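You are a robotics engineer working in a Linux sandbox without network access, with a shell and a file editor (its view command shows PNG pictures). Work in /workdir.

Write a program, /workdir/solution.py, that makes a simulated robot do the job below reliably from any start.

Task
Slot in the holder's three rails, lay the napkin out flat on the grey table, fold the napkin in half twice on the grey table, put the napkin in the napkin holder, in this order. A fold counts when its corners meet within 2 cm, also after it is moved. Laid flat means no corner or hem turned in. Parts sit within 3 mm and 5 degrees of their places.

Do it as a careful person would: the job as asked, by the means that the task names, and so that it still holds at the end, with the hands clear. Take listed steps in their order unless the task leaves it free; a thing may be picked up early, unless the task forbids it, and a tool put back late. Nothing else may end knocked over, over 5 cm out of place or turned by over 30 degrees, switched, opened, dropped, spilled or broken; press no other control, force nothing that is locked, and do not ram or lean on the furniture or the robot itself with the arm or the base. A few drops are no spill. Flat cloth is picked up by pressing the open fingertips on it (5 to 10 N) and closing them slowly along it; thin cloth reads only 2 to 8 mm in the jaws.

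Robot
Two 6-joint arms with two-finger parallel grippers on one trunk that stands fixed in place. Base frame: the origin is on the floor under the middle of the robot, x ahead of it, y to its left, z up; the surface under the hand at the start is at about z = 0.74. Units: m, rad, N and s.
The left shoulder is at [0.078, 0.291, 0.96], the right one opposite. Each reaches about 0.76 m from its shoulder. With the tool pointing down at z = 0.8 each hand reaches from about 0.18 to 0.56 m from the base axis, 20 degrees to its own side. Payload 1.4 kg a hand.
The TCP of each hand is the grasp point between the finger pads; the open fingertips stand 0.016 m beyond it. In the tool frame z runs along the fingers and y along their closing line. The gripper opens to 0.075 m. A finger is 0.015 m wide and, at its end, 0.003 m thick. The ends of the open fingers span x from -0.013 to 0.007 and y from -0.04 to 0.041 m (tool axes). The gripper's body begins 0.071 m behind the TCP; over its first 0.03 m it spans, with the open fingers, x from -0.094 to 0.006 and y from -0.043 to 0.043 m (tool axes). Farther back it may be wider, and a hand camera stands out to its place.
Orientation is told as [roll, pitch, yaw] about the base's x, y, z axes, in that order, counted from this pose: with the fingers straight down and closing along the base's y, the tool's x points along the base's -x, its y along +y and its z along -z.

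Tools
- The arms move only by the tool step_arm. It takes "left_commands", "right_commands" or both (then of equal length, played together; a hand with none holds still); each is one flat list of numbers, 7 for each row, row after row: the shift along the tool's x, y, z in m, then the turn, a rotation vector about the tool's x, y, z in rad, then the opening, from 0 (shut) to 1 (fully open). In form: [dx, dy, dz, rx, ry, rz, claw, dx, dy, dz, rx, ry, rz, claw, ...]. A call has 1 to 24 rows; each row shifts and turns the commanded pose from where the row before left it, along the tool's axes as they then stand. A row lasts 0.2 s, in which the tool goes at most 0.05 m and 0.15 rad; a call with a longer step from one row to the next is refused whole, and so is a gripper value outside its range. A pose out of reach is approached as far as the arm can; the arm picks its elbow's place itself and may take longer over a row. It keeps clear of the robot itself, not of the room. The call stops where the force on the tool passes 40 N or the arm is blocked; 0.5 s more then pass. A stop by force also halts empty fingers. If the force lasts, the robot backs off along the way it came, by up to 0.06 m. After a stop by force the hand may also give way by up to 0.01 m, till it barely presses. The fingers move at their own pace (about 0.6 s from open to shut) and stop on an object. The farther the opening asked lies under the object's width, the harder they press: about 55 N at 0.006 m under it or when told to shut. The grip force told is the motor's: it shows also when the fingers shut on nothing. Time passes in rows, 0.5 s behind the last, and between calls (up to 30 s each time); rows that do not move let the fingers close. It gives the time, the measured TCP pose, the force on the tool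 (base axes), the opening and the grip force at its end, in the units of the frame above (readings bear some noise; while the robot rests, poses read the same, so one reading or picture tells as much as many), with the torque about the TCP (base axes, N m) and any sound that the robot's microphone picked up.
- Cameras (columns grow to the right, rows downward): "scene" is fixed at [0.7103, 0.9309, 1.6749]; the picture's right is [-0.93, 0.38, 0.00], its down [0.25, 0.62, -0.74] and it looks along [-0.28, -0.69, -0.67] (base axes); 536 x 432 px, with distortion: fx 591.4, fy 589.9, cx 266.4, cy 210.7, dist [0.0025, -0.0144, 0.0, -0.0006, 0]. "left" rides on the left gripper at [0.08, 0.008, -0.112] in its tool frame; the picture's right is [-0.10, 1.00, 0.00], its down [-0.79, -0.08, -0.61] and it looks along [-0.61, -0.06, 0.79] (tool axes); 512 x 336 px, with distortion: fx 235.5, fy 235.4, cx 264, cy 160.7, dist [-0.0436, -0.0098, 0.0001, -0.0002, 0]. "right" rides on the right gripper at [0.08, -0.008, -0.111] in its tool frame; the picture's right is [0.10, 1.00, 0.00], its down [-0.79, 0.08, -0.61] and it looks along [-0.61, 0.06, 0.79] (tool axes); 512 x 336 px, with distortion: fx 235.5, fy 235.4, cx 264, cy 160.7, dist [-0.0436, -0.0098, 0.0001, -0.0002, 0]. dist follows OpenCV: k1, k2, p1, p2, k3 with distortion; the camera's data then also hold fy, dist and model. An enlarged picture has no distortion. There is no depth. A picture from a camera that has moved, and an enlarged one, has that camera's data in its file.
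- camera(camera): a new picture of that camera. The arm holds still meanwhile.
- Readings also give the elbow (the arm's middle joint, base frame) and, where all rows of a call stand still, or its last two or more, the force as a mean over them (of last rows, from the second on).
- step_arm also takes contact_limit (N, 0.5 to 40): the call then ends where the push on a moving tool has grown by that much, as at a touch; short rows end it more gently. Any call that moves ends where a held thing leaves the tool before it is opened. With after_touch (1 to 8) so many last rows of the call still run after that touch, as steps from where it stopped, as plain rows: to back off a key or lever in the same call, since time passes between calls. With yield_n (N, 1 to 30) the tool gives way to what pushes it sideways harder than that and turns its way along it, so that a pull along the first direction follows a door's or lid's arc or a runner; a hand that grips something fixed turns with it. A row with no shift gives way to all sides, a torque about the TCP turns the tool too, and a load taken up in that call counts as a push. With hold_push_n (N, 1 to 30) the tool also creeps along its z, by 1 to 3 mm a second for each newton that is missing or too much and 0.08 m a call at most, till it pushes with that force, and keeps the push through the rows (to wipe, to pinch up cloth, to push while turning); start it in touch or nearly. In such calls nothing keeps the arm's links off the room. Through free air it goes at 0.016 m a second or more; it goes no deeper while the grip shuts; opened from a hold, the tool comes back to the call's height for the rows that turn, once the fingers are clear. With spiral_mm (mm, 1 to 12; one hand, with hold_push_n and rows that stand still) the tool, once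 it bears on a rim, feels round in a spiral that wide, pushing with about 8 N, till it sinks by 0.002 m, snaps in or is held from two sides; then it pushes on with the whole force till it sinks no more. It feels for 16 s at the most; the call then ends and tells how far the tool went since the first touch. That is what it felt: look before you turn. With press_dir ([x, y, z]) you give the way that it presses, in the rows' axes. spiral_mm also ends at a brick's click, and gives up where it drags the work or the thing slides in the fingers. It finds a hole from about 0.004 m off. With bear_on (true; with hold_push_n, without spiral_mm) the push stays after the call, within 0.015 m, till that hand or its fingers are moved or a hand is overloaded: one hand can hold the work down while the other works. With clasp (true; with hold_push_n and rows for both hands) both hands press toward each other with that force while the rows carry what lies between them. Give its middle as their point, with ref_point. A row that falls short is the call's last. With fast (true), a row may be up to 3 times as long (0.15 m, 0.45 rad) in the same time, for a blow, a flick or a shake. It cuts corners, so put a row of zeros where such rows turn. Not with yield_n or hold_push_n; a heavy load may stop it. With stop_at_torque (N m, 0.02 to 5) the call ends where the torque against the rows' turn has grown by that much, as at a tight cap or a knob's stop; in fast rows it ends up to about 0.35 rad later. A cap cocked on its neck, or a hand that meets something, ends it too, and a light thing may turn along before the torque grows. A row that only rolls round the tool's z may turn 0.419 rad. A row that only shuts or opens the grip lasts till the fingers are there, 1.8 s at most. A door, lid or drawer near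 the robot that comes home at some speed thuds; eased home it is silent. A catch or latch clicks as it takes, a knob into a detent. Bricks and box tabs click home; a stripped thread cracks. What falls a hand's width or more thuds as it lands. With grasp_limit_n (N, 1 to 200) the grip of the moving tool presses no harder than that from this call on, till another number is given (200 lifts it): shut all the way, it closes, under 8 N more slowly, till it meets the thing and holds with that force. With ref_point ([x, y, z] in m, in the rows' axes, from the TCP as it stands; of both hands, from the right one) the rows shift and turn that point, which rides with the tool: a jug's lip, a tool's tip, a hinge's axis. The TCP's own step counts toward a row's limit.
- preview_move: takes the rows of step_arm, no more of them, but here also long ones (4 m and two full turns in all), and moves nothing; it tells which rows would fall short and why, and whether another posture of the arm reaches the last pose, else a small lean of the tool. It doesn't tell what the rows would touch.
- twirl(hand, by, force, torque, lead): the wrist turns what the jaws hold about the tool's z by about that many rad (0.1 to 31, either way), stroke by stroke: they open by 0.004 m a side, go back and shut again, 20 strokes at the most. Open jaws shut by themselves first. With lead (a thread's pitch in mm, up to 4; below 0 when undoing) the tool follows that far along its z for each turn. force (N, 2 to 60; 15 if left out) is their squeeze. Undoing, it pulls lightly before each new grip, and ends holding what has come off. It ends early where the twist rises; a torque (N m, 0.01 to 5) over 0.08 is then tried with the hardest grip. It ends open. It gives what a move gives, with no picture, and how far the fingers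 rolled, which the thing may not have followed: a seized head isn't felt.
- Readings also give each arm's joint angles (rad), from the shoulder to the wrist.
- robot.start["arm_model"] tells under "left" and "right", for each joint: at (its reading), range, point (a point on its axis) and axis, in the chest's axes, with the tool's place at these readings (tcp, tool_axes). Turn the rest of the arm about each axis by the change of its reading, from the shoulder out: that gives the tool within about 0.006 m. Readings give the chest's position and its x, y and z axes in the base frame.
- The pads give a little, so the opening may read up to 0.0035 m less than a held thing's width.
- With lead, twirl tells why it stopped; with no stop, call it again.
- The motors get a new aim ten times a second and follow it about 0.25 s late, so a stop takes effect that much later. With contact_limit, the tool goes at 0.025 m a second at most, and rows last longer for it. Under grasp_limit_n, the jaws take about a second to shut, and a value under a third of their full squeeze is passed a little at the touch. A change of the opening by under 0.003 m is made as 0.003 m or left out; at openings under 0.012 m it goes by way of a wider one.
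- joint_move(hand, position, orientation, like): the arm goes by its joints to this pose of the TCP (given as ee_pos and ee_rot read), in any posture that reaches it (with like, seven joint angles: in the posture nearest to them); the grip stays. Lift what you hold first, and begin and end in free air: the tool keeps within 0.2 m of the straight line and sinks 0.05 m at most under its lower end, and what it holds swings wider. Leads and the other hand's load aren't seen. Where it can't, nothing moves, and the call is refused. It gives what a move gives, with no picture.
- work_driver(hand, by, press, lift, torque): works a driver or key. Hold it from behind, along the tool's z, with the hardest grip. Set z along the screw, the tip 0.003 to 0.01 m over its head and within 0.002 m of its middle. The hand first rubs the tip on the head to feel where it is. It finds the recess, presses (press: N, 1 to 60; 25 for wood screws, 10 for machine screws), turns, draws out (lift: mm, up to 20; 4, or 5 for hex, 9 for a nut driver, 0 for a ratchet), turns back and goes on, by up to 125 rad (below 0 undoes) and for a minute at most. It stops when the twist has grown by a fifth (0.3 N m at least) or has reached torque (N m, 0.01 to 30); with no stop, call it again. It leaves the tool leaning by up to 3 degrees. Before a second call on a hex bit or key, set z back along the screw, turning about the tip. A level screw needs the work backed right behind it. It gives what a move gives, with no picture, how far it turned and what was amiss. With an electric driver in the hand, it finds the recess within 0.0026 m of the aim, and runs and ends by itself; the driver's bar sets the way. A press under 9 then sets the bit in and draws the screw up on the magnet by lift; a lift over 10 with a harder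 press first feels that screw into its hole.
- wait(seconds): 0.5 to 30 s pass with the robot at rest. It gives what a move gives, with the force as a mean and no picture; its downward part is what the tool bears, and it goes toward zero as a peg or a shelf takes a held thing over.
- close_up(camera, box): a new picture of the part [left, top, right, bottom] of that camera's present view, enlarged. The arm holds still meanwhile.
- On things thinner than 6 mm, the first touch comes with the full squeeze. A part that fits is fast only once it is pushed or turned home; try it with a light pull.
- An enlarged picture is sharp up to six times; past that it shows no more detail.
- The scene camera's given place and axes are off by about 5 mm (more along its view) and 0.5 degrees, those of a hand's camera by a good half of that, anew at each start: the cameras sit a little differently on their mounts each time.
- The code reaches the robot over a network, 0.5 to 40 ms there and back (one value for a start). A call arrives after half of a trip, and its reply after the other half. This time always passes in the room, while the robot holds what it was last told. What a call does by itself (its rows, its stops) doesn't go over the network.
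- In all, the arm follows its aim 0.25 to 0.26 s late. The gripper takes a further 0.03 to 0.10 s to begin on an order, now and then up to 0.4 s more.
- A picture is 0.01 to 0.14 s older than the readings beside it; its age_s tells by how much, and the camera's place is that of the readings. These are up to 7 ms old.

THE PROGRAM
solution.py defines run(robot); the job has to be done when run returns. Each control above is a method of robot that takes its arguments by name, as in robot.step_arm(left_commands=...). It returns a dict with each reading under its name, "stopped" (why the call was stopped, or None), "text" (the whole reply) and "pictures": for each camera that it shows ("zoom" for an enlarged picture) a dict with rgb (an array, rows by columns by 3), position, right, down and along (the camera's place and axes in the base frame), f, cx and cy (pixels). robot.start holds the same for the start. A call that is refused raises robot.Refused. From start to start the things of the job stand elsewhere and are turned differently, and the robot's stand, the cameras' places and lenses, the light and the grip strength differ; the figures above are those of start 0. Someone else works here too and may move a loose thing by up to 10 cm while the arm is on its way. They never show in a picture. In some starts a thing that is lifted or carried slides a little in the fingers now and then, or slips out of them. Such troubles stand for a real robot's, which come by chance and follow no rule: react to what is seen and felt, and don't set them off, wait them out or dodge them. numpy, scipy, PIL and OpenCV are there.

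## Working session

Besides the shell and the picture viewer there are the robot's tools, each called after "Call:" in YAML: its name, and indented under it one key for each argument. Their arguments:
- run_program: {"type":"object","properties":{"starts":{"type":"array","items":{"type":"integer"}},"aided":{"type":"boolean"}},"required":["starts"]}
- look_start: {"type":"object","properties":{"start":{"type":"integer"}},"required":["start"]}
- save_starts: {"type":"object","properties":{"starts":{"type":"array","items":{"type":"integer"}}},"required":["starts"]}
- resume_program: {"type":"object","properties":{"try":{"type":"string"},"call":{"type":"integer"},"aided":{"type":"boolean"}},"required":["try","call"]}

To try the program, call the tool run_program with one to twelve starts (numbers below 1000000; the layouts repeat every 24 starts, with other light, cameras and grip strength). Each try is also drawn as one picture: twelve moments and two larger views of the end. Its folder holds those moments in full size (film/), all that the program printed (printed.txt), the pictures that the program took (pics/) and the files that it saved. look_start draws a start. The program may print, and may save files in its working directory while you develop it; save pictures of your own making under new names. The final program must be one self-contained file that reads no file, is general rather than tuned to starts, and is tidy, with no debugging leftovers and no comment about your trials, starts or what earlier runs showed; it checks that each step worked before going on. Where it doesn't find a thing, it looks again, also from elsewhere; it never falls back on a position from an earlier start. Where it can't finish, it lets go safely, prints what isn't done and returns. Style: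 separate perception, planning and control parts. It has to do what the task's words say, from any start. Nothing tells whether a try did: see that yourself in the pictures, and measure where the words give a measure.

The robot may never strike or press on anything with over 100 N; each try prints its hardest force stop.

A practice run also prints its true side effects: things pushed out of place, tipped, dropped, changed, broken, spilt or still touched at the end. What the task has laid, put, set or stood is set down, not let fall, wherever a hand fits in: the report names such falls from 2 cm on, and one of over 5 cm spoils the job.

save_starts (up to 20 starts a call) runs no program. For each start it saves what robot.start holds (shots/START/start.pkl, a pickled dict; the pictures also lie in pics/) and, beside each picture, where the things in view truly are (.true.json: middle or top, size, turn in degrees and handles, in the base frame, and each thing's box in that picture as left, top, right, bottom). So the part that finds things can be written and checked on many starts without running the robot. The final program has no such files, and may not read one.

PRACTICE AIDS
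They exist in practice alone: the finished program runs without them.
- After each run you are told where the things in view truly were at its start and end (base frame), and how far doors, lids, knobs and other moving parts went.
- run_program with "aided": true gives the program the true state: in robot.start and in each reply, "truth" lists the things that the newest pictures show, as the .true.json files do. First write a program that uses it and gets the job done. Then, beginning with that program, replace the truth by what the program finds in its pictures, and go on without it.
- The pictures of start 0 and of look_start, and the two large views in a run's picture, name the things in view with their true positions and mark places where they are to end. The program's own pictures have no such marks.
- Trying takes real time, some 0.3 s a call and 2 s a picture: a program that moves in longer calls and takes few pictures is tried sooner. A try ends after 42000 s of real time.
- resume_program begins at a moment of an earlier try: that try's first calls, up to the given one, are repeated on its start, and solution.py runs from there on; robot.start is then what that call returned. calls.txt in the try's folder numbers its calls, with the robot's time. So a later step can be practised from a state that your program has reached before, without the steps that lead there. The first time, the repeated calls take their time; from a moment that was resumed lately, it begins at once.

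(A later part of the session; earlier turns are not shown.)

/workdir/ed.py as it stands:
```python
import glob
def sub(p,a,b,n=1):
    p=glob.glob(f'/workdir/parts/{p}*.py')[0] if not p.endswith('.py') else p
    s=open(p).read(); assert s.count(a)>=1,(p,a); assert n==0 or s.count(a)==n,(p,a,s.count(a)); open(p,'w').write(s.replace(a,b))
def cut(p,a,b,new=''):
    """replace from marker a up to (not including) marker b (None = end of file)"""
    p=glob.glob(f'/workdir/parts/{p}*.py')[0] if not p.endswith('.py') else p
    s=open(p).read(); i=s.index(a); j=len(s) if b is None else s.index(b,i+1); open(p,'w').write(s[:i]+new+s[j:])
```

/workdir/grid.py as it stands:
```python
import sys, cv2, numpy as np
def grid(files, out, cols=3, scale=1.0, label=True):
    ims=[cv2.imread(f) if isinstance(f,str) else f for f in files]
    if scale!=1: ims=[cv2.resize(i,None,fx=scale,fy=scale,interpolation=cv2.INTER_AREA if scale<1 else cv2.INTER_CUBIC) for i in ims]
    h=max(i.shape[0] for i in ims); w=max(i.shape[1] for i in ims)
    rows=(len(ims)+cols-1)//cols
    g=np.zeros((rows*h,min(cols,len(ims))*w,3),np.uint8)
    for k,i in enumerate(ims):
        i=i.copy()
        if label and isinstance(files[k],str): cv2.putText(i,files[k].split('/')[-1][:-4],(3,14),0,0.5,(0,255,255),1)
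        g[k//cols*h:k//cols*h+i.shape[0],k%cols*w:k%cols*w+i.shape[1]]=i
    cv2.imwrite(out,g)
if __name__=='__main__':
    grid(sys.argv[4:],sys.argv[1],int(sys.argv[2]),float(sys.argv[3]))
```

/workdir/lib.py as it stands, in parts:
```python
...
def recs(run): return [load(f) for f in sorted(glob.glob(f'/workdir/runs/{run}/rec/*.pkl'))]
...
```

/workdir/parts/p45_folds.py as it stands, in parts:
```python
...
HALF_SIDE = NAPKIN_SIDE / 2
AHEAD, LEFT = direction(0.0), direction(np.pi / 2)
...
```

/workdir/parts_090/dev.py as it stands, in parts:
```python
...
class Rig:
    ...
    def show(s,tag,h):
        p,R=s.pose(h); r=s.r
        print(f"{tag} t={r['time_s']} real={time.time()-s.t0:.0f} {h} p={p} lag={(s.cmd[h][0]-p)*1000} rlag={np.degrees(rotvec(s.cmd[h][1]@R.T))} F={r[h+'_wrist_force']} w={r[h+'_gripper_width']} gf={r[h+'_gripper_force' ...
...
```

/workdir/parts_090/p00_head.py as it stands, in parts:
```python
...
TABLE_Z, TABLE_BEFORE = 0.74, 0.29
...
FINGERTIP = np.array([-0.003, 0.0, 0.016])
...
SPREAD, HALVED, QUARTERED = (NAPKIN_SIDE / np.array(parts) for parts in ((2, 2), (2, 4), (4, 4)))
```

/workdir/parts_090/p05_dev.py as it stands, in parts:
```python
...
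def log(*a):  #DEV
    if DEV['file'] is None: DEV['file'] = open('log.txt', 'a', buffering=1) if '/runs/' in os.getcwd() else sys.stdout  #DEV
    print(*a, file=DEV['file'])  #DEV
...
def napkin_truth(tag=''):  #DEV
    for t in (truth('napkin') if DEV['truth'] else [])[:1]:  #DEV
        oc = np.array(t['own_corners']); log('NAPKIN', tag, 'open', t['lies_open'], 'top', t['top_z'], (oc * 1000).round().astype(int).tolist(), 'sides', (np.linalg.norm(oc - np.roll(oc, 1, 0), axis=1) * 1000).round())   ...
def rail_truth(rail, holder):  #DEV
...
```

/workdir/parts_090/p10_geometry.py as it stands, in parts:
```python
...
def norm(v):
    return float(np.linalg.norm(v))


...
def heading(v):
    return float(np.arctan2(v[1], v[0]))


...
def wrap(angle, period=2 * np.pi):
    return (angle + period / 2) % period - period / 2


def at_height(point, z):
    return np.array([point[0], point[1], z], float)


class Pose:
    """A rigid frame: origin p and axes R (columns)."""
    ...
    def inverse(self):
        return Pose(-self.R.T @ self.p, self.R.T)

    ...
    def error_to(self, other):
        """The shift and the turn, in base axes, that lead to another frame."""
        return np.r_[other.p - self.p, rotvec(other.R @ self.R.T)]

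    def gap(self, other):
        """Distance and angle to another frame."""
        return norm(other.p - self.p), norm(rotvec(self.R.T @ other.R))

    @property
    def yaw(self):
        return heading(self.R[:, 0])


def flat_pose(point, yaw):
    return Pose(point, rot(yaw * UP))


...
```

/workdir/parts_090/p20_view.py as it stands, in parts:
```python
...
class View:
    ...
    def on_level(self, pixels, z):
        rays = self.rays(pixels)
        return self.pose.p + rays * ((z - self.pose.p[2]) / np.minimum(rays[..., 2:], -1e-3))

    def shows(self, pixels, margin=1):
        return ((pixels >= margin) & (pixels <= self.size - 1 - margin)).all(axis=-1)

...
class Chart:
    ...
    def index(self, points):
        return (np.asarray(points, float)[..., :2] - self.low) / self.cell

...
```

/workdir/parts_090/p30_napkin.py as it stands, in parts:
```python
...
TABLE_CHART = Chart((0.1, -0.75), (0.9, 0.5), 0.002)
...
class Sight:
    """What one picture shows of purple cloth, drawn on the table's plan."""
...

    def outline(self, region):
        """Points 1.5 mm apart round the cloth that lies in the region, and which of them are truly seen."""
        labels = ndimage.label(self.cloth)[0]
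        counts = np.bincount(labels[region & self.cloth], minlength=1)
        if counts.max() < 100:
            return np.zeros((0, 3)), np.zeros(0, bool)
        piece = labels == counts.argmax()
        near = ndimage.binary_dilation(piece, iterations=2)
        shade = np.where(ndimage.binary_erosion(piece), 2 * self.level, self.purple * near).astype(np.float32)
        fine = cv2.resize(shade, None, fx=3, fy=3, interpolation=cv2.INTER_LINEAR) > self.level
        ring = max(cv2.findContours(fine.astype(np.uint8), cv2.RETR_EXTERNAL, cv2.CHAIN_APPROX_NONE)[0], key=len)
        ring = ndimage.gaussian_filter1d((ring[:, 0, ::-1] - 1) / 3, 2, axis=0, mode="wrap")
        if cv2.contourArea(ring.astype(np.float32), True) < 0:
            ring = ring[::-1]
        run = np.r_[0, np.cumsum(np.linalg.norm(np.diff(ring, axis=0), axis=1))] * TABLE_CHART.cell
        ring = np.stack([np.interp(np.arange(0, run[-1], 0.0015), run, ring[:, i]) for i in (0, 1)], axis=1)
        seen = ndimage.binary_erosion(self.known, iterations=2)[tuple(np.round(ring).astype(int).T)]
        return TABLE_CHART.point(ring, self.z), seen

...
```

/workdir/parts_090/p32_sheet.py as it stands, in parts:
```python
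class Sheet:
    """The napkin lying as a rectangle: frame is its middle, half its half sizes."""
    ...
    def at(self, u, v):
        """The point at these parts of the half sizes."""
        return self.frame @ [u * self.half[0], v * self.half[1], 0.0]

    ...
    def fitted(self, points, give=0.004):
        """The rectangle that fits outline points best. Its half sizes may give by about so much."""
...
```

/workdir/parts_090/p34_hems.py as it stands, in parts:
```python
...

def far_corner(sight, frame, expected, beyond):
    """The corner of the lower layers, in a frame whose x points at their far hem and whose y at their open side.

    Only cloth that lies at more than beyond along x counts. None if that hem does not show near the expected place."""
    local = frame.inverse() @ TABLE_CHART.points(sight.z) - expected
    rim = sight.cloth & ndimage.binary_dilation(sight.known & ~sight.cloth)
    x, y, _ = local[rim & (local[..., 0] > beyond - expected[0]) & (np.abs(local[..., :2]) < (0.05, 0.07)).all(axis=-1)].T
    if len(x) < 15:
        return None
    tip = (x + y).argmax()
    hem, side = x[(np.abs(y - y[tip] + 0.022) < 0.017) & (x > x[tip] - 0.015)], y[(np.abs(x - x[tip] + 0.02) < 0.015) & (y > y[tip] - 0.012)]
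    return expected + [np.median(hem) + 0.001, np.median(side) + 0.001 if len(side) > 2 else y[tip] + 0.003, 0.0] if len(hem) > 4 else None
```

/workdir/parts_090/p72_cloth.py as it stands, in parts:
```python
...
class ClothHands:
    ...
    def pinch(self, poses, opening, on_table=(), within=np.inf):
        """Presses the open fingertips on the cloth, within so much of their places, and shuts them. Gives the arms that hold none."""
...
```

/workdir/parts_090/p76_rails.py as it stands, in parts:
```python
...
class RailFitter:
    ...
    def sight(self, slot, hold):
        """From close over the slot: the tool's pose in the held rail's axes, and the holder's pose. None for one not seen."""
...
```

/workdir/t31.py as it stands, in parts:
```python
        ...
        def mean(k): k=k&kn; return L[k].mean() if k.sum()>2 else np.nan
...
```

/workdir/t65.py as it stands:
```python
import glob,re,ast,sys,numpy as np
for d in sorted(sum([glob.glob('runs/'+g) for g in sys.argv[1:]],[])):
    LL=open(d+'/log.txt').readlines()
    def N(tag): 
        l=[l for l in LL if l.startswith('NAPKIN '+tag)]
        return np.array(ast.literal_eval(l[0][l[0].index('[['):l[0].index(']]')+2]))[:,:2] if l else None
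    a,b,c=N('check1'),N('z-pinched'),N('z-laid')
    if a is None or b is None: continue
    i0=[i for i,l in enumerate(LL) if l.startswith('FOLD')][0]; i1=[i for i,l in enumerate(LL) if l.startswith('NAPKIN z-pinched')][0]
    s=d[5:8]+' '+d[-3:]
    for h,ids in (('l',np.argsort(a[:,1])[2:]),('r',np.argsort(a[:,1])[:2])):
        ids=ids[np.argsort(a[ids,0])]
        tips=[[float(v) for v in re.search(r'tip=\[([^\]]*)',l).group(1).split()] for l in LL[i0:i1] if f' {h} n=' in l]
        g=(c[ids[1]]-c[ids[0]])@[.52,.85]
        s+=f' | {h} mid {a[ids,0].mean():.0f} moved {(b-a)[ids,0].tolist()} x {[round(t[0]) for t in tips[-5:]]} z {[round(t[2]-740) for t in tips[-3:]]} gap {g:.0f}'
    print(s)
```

View /workdir/view/a.png

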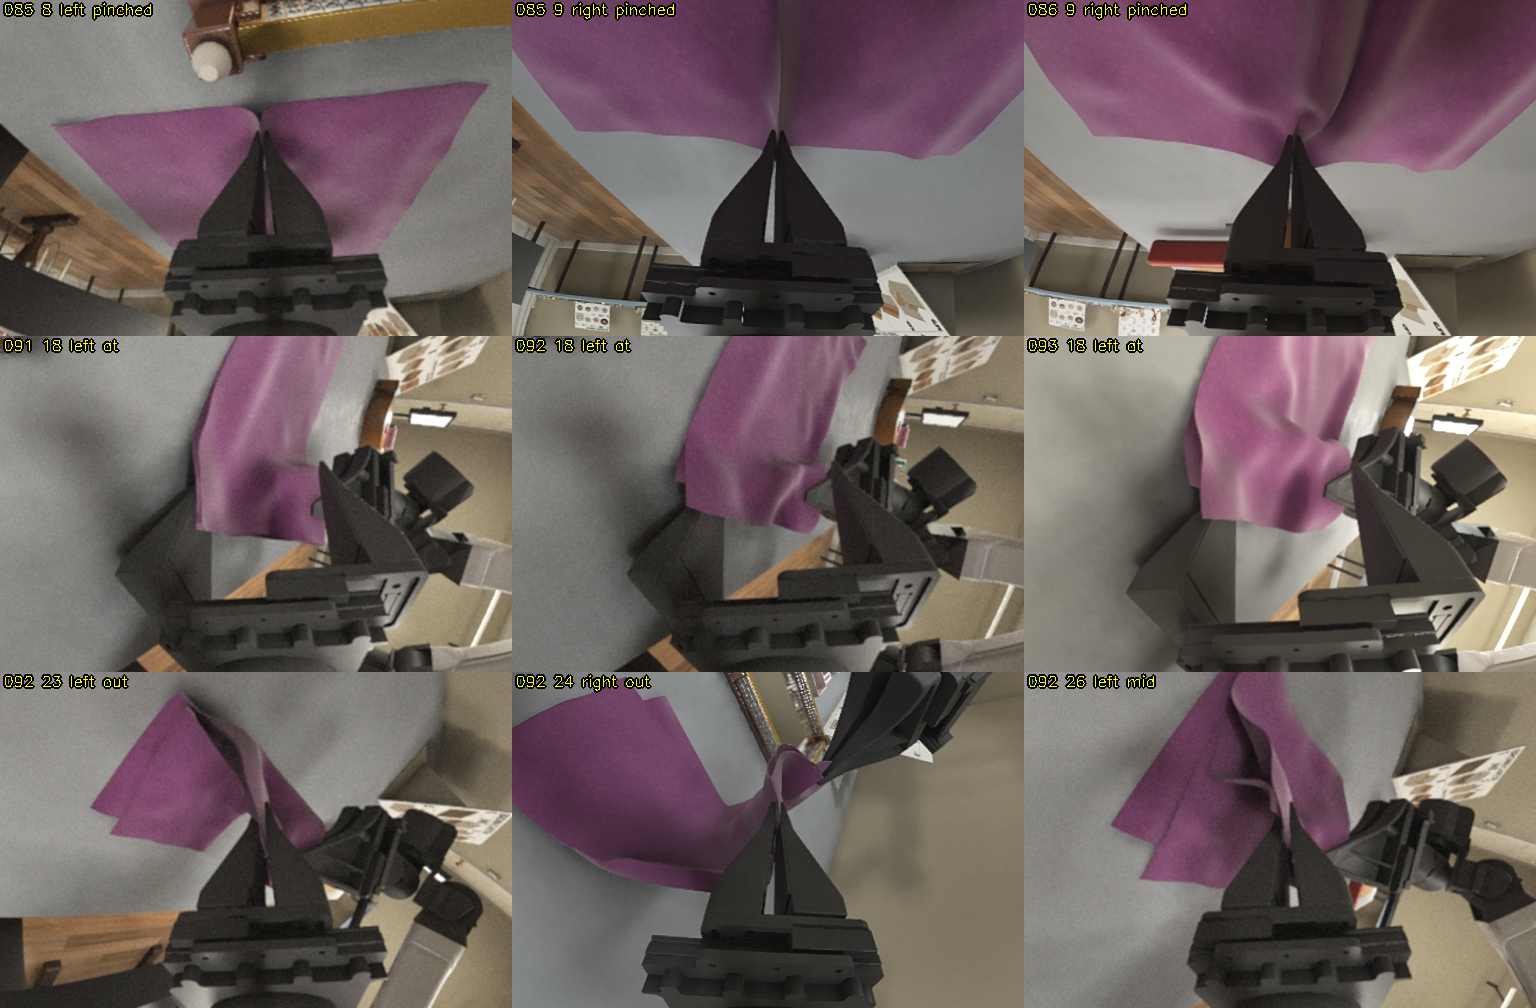

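```bash
cd /workdir
cat > e.py <<'E'
from ed import *
cut('p34','def far_corner(',None,'''def hems_beside(sight, frame):
    """How far the cloth reaches to either side along this frame's x. None if one of its ends does not show."""
    x, y, _ = np.moveaxis(frame.inverse() @ TABLE_CHART.points(sight.z), -1, 0)
    rim = x[sight.rim & (np.abs(y) < 0.012) & (np.abs(x) > 0.08) & (np.abs(x) < 0.19)]
    ends = [rim[rim < 0], rim[rim > 0]]
    return np.array([np.median(end) for end in ends]) if min(map(len, ends)) > 3 else None


def corner_on_finger(view, frame, height):
    """The corner that hangs over the left hand's lower finger at about this height, in the hem's frame. None if none shows."""
    rows, columns = np.nonzero(ndimage.binary_opening(view.purple > 0.14, np.ones((3, 3))))
    local = frame.inverse() @ view.on_level(np.c_[columns, rows], TABLE_Z + height)
    local = local[(np.abs(local[:, :2] - (0.0, -0.01)) < 0.06).all(axis=1)]
    return local[np.argsort(local[:, 0] - 0.7 * local[:, 1])[:5]].mean(axis=0) if len(local) > 500 else None


def lower_hem(sight, frame, before):
    """The frame of the hem that lies on the table near this one, from the outline up to so far along x. None if it is not there."""
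    points = TABLE_CHART.points(sight.z)[sight.rim]
    local = frame.inverse() @ points
    near = (local[:, 0] > -0.08) & (local[:, 0] < before) & (np.abs(local[:, 1] + 0.07) < 0.15)
    if near.sum() < 30:
        return None
    corner = Pose(points[near][(local[near, 0] - local[near, 1]).argmin()], frame.R)
    sheet = Sheet(corner @ Pose([HALF_SIDE, -HALF_SIDE / 2, 0.0]), HALVED).fitted(points[near])
    return flat_pose(at_height(sheet.at(-1, 1), TABLE_Z), sheet.frame.yaw) if norm(sheet.at(-1, 1) - corner.p) < 0.025 else None
''')
sub('p30',"    def outline(self, region):",'''    @property
    def rim(self):
        return self.cloth & ndimage.binary_dilation(self.known & ~self.cloth)

    def outline(self, region):''')
E
python e.py; cat > t66.py <<'E'
from lib import *
import re,ast
def hem(run,tag):
    l=[l for l in open(glob.glob(f'runs/{run}*/log.txt')[0]) if l.startswith('HEM '+tag+' ')][0]; return np.array(ast.literal_eval(l[l.index('[['):]))
for run in ('085','086','087'):
  for d in recs(run+'*'):
    if d['tag']=='pinched':
        p=d['pose'][d['cam']]; s=1 if d['cam']=='left' else -1
        e=hems_beside(Sight(d['view']),flat_pose(p@FINGERTIP-s*.005*LEFT,wrap(heading(p.R[:,1]),np.pi))); print(run,d['cam'],None if e is None else ((e*1000).round(),e.mean().round(4),np.ptp(e).round(4)))
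for run in ('091','092','093'):
  hy={'091':.205,'092':.205,'093':.305}[run]; own=flat_pose([.39,.02,TABLE_Z],-.55)
  for d in recs(run+'*'):
    if d['cam']!='left' or d['tag'] not in('at','out','mid'): continue
    c=np.array([t for t in d['truth'] if t['name']=='napkin'][0]['own_corners'])
    if d['tag']=='at': r=corner_on_finger(d['view'],own,.026); c=own.inverse()@c; print(run,'at',(r*1000).round(),(c[c[:,0]<.1]*1000).round().tolist())
    else:
        fr=flat_pose([.37,.02,TABLE_Z],-.3)@Pose([.07,-.055,0]); r=lower_hem(Sight(d['view'],TABLE_Z+.002),fr,.07 if d['tag']=='out' else .05); c=fr.inverse()@c
        print(run,d['tag'],r and ((fr.inverse()@r.p*1000).round(),round(r.yaw+.3,2)),(c[c[:,2]<.01]*1000).round().tolist())
E
python t66.py
```

```text
085 left (array([-147.,  149.]), np.float64(0.0008), np.float64(0.2965))
085 right (array([-147.,  129.]), np.float64(-0.009), np.float64(0.2761))
086 left (array([-148.,  152.]), np.float64(0.0024), np.float64(0.2999))
086 right (array([-145.,  127.]), np.float64(-0.0092), np.float64(0.2722))
087 left (array([-152.,  155.]), np.float64(0.0013), np.float64(0.3065))
087 right (array([-145.,  142.]), np.float64(-0.0016), np.float64(0.2865))
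091 at [-34. -38.  26.] [[-34.0, -31.0, 28.0], [-29.0, -32.0, 30.0]]
091 mid (array([ 5., -8.,  0.]), -0.15) [[-8.0, -9.0, 1.0], [-4.0, -4.0, 1.0]]
092 at [-30.  -2.  26.] [[-26.0, -9.0, 13.0], [-36.0, -13.0, 25.0]]
092 out (array([-14.,  -4.,   0.]), 0.25) [[-15.0, -32.0, 1.0], [4.0, 7.0, 1.0]]
092 mid (array([1., 5., 0.]), 0.05) [[-7.0, -26.0, 1.0], [16.0, 9.0, 1.0]]
093 at [-31. -15.  26.] [[-22.0, -14.0, 20.0], [-33.0, -21.0, 29.0]]
093 out (array([ -5., -23.,   0.]), 0.34) [[1.0, -55.0, 1.0], [16.0, -11.0, 1.0]]
093 mid (array([ 12., -13.,   0.]), 0.1) [[11.0, -48.0, 1.0], [34.0, -7.0, 1.0]]
```

```bash
cd /workdir && ls && wc -l parts/* && cat parts/p78*
```

```text
an1.py
an10.py
an11.py
an12.py
an13.py
an14.py
an15.py
an16.py
an2.py
an3.py
an4.py
an5.py
an6.py
an7.py
an8.py
an9.py
big.py
build.py
coll.pkl
crop.py
ds.pkl
ds.py
ds1.log
ds1.pkl
ds2.pkl
dv.py
e.py
e1.py
e2.py
e3.py
ed.py
err.pkl
err2.pkl
exp.py
exp_full.py
exp_turn.py
expc.py
fz.py
gr.py
grid.py
hm.py
lg.sh
lib.py
ly.py
lying.pkl
mock.py
mock2.py
parts
parts_039
parts_043
parts_049
parts_050
parts_061
parts_072
parts_076
parts_078
parts_082
parts_090
pics
pin.py
plan.py
pv.py
rt.py
runs
sheet.py
shots
solution.py
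st.py
start0
sv.py
t1.py
t10.py
t11.py
t12.py
t13.py
t14.py
t15.py
t16.py
t17.py
t18.py
t19.py
t2.py
t20.py
t21.py
t22.py
t23.py
t24.py
t25.py
t26.py
t27.py
t28.py
t29.py
t3.py
t30.py
t31.py
t32.py
t33.py
t4.py
t40.py
t41.py
t42.py
t43.py
t44.py
t45.py
t46.py
t47.py
t48.py
t49.py
t5.py
t51.py
t52.py
t53.py
t54.py
t6.py
t60.py
t61.py
t62.py
t63.py
t64.py
t65.py
t66.py
t7.py
t8.py
t9.py
tl.sh
v.py
view
zc.py
    18 parts/base0.py
    93 parts/dev.py
    35 parts/p00_head.py
    66 parts/p05_dev.py
    91 parts/p10_geometry.py
   182 parts/p20_view.py
   100 parts/p22_holder.py
    93 parts/p24_calibration.py
   116 parts/p26_rails.py
   116 parts/p30_napkin.py
    62 parts/p32_sheet.py
    35 parts/p34_hems.py
   108 parts/p40_kin.py
   120 parts/p42_poses.py
   153 parts/p44_grips.py
    76 parts/p45_folds.py
    97 parts/p46_slots.py
   239 parts/p60_control.py
   134 parts/p70_job.py
   143 parts/p72_cloth.py
   173 parts/p74_spread.py
   233 parts/p76_rails.py
   263 parts/p78_fold.py
    40 parts/p90_run.py
  2786 total


class Folder:
    """Folds the napkin in half twice, and puts it in the holder. Each step gives the sheet that it leaves, or None."""

    RIDGE_OPENING, INSET = 0.045, 0.018

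    def __init__(self, bench):
        self.bench, self.rig, self.hands = bench, bench.rig, ClothHands(bench)

    def look_over(self, arm, sheet, yaw, z):
        """The sheet, which stands so high, as this arm's camera sees it from above. None if it is not there."""
        pose = view_pose(arm, sheet.frame.p - (sheet.half[1] - 0.08) * direction(yaw), yaw, 0.3, 0.25)
        if pose is None:
            return sheet
        self.bench.travel({arm: pose}, JAW_TRAVEL)
        DEV['tag'] = 'over'  #DEV
        points = sheet.outline_in(Sight(self.rig.look(arm.name), z))
        seen = sheet.fitted(points) if len(points) > 150 else None
        if seen: log('  over', arm.name, len(points), ((sheet.frame.inverse() @ seen.frame).p * 1000).round(1), round(seen.frame.yaw - sheet.frame.yaw, 3), (seen.half * 2000).round())  #DEV
        return seen if seen is not None and norm(seen.frame.p - sheet.frame.p) < 0.04 else None

    def find_corner(self, arm, sheet, corner, hover, z=TABLE_Z + 0.001):
        """The frame of one of the sheet's corners, as the camera sees it from close by. None if it is not there."""
        self.bench.travel({arm: hover}, JAW_TRAVEL)
        DEV['tag'] = 'corner'  #DEV
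        points = sheet.outline_in(Sight(self.rig.look(arm.name), z))
        points = points[np.linalg.norm(points - sheet.at(*corner), axis=1) < 0.1]
        seen = sheet.fitted(points, 1e-4) if len(points) > 70 else None
        if seen: log('  corner', arm.name, corner, len(points), ((seen.at(*corner) - sheet.at(*corner)) @ sheet.frame.R * 1000).round(1), round(seen.frame.yaw - sheet.frame.yaw, 3))  #DEV
        if seen is None or np.linalg.norm((points - seen.at(*corner))[:, :2], axis=1).min() > 0.015:
            return None
        return Pose(seen.at(*corner), seen.frame.R)

    def bring_to(self, sheet, place, slack, turn):
        """Slides the sheet to a place, if it lies farther from it than slack or is turned by more than turn."""
        for _ in range(4):
            if sheet is None or norm(sheet.frame.p - place.p) < slack and abs(wrap(sheet.frame.yaw - place.yaw)) < turn:
                return sheet
            step = flat_pose(place.p, sheet.frame.yaw + np.clip(wrap(place.yaw - sheet.frame.yaw), -1.2, 1.2))
            spots = [sheet.frame.p] + sorted((sheet.at(u, v) for u in (-0.4, 0.4) for v in (-0.4, 0.4)), key=lambda spot: norm(spot - place.p))
            if not self.hands.slide(spots, step @ sheet.frame.inverse()):
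                return None
            sheet = self.bench.check_sheet(step, sheet.half)
        return None

    def find_middle(self, arm, sheet, pose):
        """Where the middle line ends on this arm's side: it looks at both corners, with the hand standing as in pose.

        The sheet's x runs across the middle line. Gives None if it sees neither corner."""
        side = np.sign((sheet.frame.inverse() @ pose.p)[1])
        seen = self.look_over(arm, sheet, tool_yaw(pose), TABLE_Z + 0.002)
        if seen is None:
            return None
        for run in (0.13, 0.1, 0.07, 0.04, 0.0):
            raised = carry_pose(pose @ FINGERTIP + (0.1 - 0.3 * run) * UP, tool_yaw(pose), np.clip(pose.R[:, 2] @ direction(tool_yaw(pose)), -0.3, 0.3))
            hovers = {end: arm.chain.solve(raised.shifted(end * run * sheet.frame.R[:, 0]))[0] for end in (-1, 1)}
            if all(arm.chain.off_stand(q) > 0.035 for q in hovers.values()):
                break
        corners = {end: self.find_corner(arm, seen, (end, side), arm.chain.forward(q)) for end, q in hovers.items()}
        found = [corner.p - end * HALF_SIDE * seen.frame.R[:, 0] for end, corner in corners.items() if corner is not None]
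        return np.mean(found, axis=0) if found else None

    def lay(self, crease):
        """Lifts the pinched line and draws it down to its place. The right hand lets go of it, the left one keeps it."""
        rig, right = self.rig, self.rig.right
        paths = [crease.path(arm) for arm in self.bench.arms]
        for speed, *parts in zip((0.02, 0.015), *paths):
            rig.move(*[dict(zip(self.bench.arms, map(Way, poses))) for poses in zip(*parts)], speed=speed)
        rig.settle(self.bench.arms, 0.003)
        zoom(rig, 'z-laid', crease.end @ [0.08, 0, 0]); log('  widths', [a.width for a in self.bench.arms])  #DEV
        rig.move({right: Way(opening=0.018)}, *[{right: Way(crease.station(right, *where))} for where in
                                                ((-0.007, 0.012), (-0.025, 0.02, 0.2), (-0.02, 0.08, 0.1))], speed=0.012)

    def halve(self, sheet):
        """Pinches up the middle line, lifts that, and lays both halves down behind it."""
        bench, rig, opening = self.bench, self.rig, self.RIDGE_OPENING
        place, poses = half_place(bench.holder), {}
        for arm in bench.arms:
            inset = -self.INSET * arm.side * sheet.frame.R[:, 1]
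            outside = pinch_pose(arm, sheet.at(0, arm.side) + inset, heading(inset), 0.0, bench.holder)[0]
            bench.rest([rig.other(arm)])
            middle = None if outside is None else self.find_middle(arm, sheet, outside)
            if middle is None:
                return None
            poses[arm] = pinch_pose(arm, middle + inset, sheet.frame.yaw - np.pi / 2, 0.0, bench.holder, 0.25 - 0.05 * arm.side)[0]
        if None in poses.values():
            return None
        log('FOLD', {a.name: (p @ FINGERTIP).round(3).tolist() + [round(tool_yaw(p), 2), round(float(np.arccos(-p.R[2, 2])), 2)] for a, p in poses.items()})  #DEV
        bench.travel({arm: hovering(pose) for arm, pose in poses.items()}, opening)
        empty = bench.arms
        for tilt in (0.0, 0.0, 0.015, -0.015):
            empty = self.hands.pinch({arm: tilted(poses[arm], tilt) for arm in empty}, opening, within=0.0025)
            if not empty:
                zoom(rig, 'z-pinched', sheet.frame.p)  #DEV
                self.crease = CreasePoses(*bench.arms, place)
                self.lay(self.crease)
                return Sheet(place, HALVED)
        self.hands.unpinch(bench.arms, opening)
        return None

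    def hand_over(self, sheet, crease):
        """The left hand lays its end of the crease on a finger of the right one, which runs up to that end and takes it.

        Gives the frame of the sheet's near open corner for each arm, or None."""
        rig, (left, right) = self.rig, self.bench.arms
        own = frame = Pose(sheet.at(-1, 1), sheet.frame.R)

        def under(x, back=0.0, z=0.008, opening=0.04):
            return own @ scoop_pose([x, HemPoses.HOLD[1] - back, z], np.pi / 2 + 0.05 + 3 * x, 0.0, opening)

        rig.go(left, crease.station(left, 0.002, 0.035, -0.4), speed=0.012, settle=0.004)
        self.bench.travel({right: under(0.085, 0.06, 0.05)}, 0.04)
        DEV['tag'] = 'before'; rig.look('right'); hem_shot(rig, {left: own}, 'before')  #DEV
        rig.go(right, under(0.08, 0.04), speed=0.02, settle=0.003)
        rig.go(right, under(0.08), speed=0.012, free=False)
        rig.move({left: Way(crease.station(left, 0.0, 0.028, -0.3))}, {left: Way(opening=0.018)},
                 *[{left: Way(crease.station(left, *where, -0.4).shifted(-out * frame.R[:, 0]))} for out, *where in
                   ((0.0, -0.004, 0.028), (0.0, -0.018, 0.034), (0.03, -0.015, 0.08), (0.03, 0.06, 0.09))], speed=0.012, free=False)
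        DEV['tag'] = 'trace'; rig.look('right')  #DEV
        rig.go(right, under(HemPoses.HOLD[0]), speed=0.012, free=False, settle=0.004)
        DEV['tag'] = 'trace'; rig.look('right')  #DEV
        rig.move({right: Way(under(HemPoses.HOLD[0], opening=0.0), 0.0)}, {right: Way()}, speed=0.009, free=False)
        corner = self.find_corner(left, sheet, (-1, 1), frame @ carry_pose([0.02, -0.03, 0.08], -0.9), TABLE_Z + 0.002)
        return {left: Pose(corner.p, frame.R), right: own} if corner is not None and self.hands.holding() else None

    def straddle(self, frame):
        """Takes the hanging hem between the left hand's open fingers, by sight. Tells whether all of it lies between them."""
        rig, left = self.rig, self.rig.left
        rig.move({left: Way(frame @ HemPoses.straddling(0.09, 0.06))}, {left: Way(frame @ HemPoses.straddling(0.085))}, speed=0.025, settle=0.004)
        DEV['tag'] = 'ready'  #DEV
        middle = frame @ HemPoses.straddling(0.04)
        cloth = cloth_across(rig.look("left"), middle @ FINGERTIP, middle.R[:, 1])
        log('  hem across', cloth)  #DEV
        if cloth is None or np.ptp(cloth) > 0.05 or not -0.03 < cloth.mean() < 0.04:
            return False
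        aside = np.clip(cloth.mean(), -0.018, 0.03)
        rig.move(*[{left: Way(frame @ HemPoses.straddling(back, aside))} for back in (0.08, 0.075, 0.0)], speed=0.012, free=False)
        DEV['tag'] = 'in'  #DEV
        cloth = cloth_across(rig.look("left"), left.tip - 0.018 * left.pose.R[:, 2], left.pose.R[:, 1])
        log('  hem across', cloth)  #DEV
        if cloth is not None and np.abs(cloth).max() < 0.042:
            return True
        rig.go(left, frame @ HemPoses.straddling(0.085, aside), speed=0.012, free=False)
        return False

    def take_hem(self, frames):
        """Takes the hem with both hands. Tells whether they hold it; if not, it lies as before."""
        rig, (left, right), hem = self.rig, self.bench.arms, HemPoses

        def tracing(tip, swerve=0.5, roll=0.0, opening=JAW_TRAVEL):
            return {left: Way(frames[left] @ scoop_pose(tip, -swerve, roll, opening), opening)}

        def lifting(*where):
            return {right: Way(frames[right] @ hem.lifting(*where))}

        rig.move({left: Way(frames[left] @ hem.straddling(0.09, 0.1), JAW_TRAVEL)}, lifting(0.05, 0.005, 0.5), lifting(0.09, 0.03, 1.0), speed=0.02, settle=0.004)
        hem_shot(rig, frames, 'ready')  #DEV
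        if self.straddle(frames[left]):
            rig.move(tracing(hem.ENTRY + [0.0, 0.025, -0.006], 0.25, 0.6) | lifting(0.07, 0.004, 1.0),
                     tracing(hem.GRIP) | lifting(0.025, 0.004, 0.3), speed=0.012, free=False)
            hem_shot(rig, frames, 'at'); rig.look('left')  #DEV
            rig.move(tracing(hem.GRIP, roll=-0.5)); hem_shot(rig, frames, 'at2'); rig.look('left'); rig.move(tracing(hem.GRIP))  #DEV
            rig.move(tracing(hem.GRIP + 0.003 * UP, opening=0.0), {left: Way()}, speed=0.009, free=False)
            hem_shot(rig, frames, 'aside')  #DEV
            if len(self.hands.holding()) == 2:
                return True
            rig.move(tracing(hem.GRIP, opening=0.02), tracing(hem.GRIP + [-0.04, 0.06, 0.02], opening=0.02), speed=0.015, free=False)
        rig.move(tracing(hem.GRIP + [-0.05, 0.07, 0.1], 0.3, 0.5), lifting(0.05, -0.01, 0.5), lifting(0.01, -0.015, 0.0),
                 {right: Way(opening=0.02)}, lifting(0.025, -0.06, 0.0), lifting(0.09, -0.06, 0.0), speed=0.018, free=False)
        return False

    def turn_hem(self, frames):
        """Lifts the sheet by the held hem, lays its free half down, and brings the held half back over that."""
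        rig, (left, right) = self.rig, self.bench.arms
        begin = frames[right] @ Pose((frames[right].inverse() @ frames[left].p)[1] * LEFT)
        frame = flat_pose(begin.p - 0.02 * AHEAD, -0.3)
        sides = {arm: (begin.inverse() @ arm.goal @ FINGERTIP)[1] for arm in (left, right)}
        frames = {left: frame}  #DEV

        def leg(x, z, pitch=0.0, opening=0.0, apart=0.0, part=1.0):
            return {arm: Way(begin.toward(frame, part) @ HemPoses.carrying(arm, [x, y + apart * arm.side, z], pitch, opening), opening)
                    for arm, y in sides.items()}

        rig.move(leg(0.03, 0.1, 0.4, part=0.0), leg(0.0, 0.22, 0.7, part=0.4), leg(-0.06, 0.325, 0.7), speed=0.02, free=False)
        rig.move(leg(0.07, 0.27, 0.7), leg(0.17, 0.19, 0.6), leg(0.2, 0.15, 0.5), speed=0.015, free=False)
        hem_shot(rig, frames, 'out'); rig.look('left'); rig.look('right')  #DEV
        def low(): c = corners_true(); return at_height(frame.inverse() @ c[np.argsort(c[:, 2])[:2]].mean(0), 0)  #DEV
        c = corners_true(); h = (leg(0, 0)[left].pose @ left.pose.inverse()) @ c[np.argsort(c[:, 2])[2:]].mean(0); h = frame.inverse() @ h; d = np.hypot(h[0], h[2])  #DEV
        log('  held', (h * 1000).round()); sides = {arm: y - h[1] for arm, y in sides.items()}; frame = frame @ Pose(low())  #DEV
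        rig.move(leg(0.12, 0.11, 0.4), leg(0.085, 0.065, 0.1), speed=0.012, free=False)
        hem_shot(rig, frames, 'mid'); rig.look('left'); rig.look('right'); frame = frame @ Pose(low())  #DEV
        rig.move(leg(d, 0.012), speed=0.012, free=False, settle=0.003)
        hem_shot(rig, frames, 'land')  #DEV
        rig.move(leg(d, 0.011, opening=JAW_TRAVEL), speed=0.009, free=False)
        hem_shot(rig, frames, 'open'); rig.look('left'); rig.look('right')  #DEV
        rig.move(leg(d - 0.008, 0.01, opening=0.04, apart=0.06), speed=0.012, free=False)
        self.hands.withdraw(sides)
        return frame @ flat_pose([HALF_SIDE / 2, -HALF_SIDE / 2, 0.0], -np.pi)

    def quarter(self, sheet):
        """Turns the near end of the halved napkin over onto the far one. The quarter's x points from its last crease to its hems."""
        frames = self.hand_over(sheet, self.crease)
        if frames is not None and self.take_hem(frames):
            return self.bench.check_sheet(self.turn_hem(frames), QUARTERED)
        return None

    def scoop(self, crease):
        """Takes a crease, whose x points into the cloth, by its faces with the left hand. Tells whether that holds it.

        One finger rests on the table like a dustpan, and the right hand slides the napkin up it."""
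        rig, (left, right), inward, opening = self.rig, self.bench.arms, crease.R[:, 0], 0.04
        stroke, press = 0.045 * inward, -6.0 * UP

        def pan(x, z, opening=opening):
            return crease @ scoop_pose([x, 0.0, z], 0.0, np.pi, opening)

        end = pinch_pose(right, crease @ [0.04, 0.0, 0.0], crease.yaw + np.pi, 1.1, self.bench.holder, 0.4)[0]
        if end is None:
            return False
        begin = end.shifted(stroke)
        self.bench.travel({left: pan(-0.025, 0.07), right: hovering(begin)}, opening)
        rig.move({left: Way(pan(-0.011, 0.012)), right: Way(begin.shifted(0.015 * UP), 0.06)}, speed=0.025, settle=0.003)
        self.hands.rock(self.hands.touch_down({right: begin}))
        rig.go(left, pan(-0.011, -0.004), push=-4.0 * UP, speed=0.006, free=False)
        rig.go(right, right.goal.shifted(-stroke - 0.01 * inward), push=press, speed=0.008, free=False)
        DEV['tag'] = 'under'; rig.look("left"); napkin_truth('under')  #DEV
        rig.move({left: Way(pan(-0.011, 0.006)), right: Way(right.pose, push=press)}, {left: Way(pan(-0.011, 0.008, 0.0), 0.0)}, {left: Way()},
                 speed=0.009, free=False)
        log('  scooped', left.width)  #DEV
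        self.hands.withdraw([right] if self.hands.holding() else [left, right])
        return bool(self.hands.holding())

    def tow_in(self, arm):
        """Draws the held crease over the right rail, and lays it down before the left one. Gives the napkin's place."""
        inside = self.bench.holder @ flat_pose([0.0, 0.0, BASE_TOP], -np.pi / 2)

        def station(x, z, lean, opening=0.0):
            return {arm: Way(inside @ scoop_pose([x, -0.009, z], 0.0, np.pi, opening, lean), opening)}

        self.rig.move(station(0.2, 0.066, 0.85), speed=0.015); zoom(self.rig, 'z-tow', inside @ [.25, 0, 0])  #DEV
        self.rig.move(station(0.2, 0.066, 0.85), station(0.11, 0.066, 0.7), station(0.05, 0.06, 0.6), station(-0.04, 0.028, 0.6),
                      station(-0.052, 0.014, 0.55), speed=0.015, settle=0.003)
        zoom(self.rig, 'z-laid', inside.p)  #DEV
        self.rig.move(station(-0.068, 0.014, 0.3, 0.03), station(-0.085, 0.028, 0.1, 0.04), station(-0.085, 0.08, 0.1, 0.04), speed=0.012, free=False)
        return inside

    def put_in_holder(self, sheet):
        """Turns the quarter's last crease to the holder, scoops it up and draws it in."""
        bench, arm = self.bench, self.rig.left
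        for _ in range(4):
            bench.look_at_holder(arm)
            beside = flat_pose(bench.holder @ [-0.015, -0.35, 0.0], bench.holder.yaw - 1.5)
            sheet = self.bring_to(sheet, beside, 0.03, 0.15)
            if sheet is None:
                return None
            seen = self.look_over(arm, sheet, -0.7, TABLE_Z + 0.008)
            if seen is not None and self.scoop(flat_pose(seen.at(-1, 0), seen.frame.yaw)):
                inside = self.tow_in(arm)
                sheet = bench.check_sheet(inside, QUARTERED)
                return sheet if sheet is not None and np.abs(inside.inverse() @ sheet.frame.p)[:2].max() < 0.03 else None
            sheet = bench.check_sheet(sheet.frame, QUARTERED)
        return None
```

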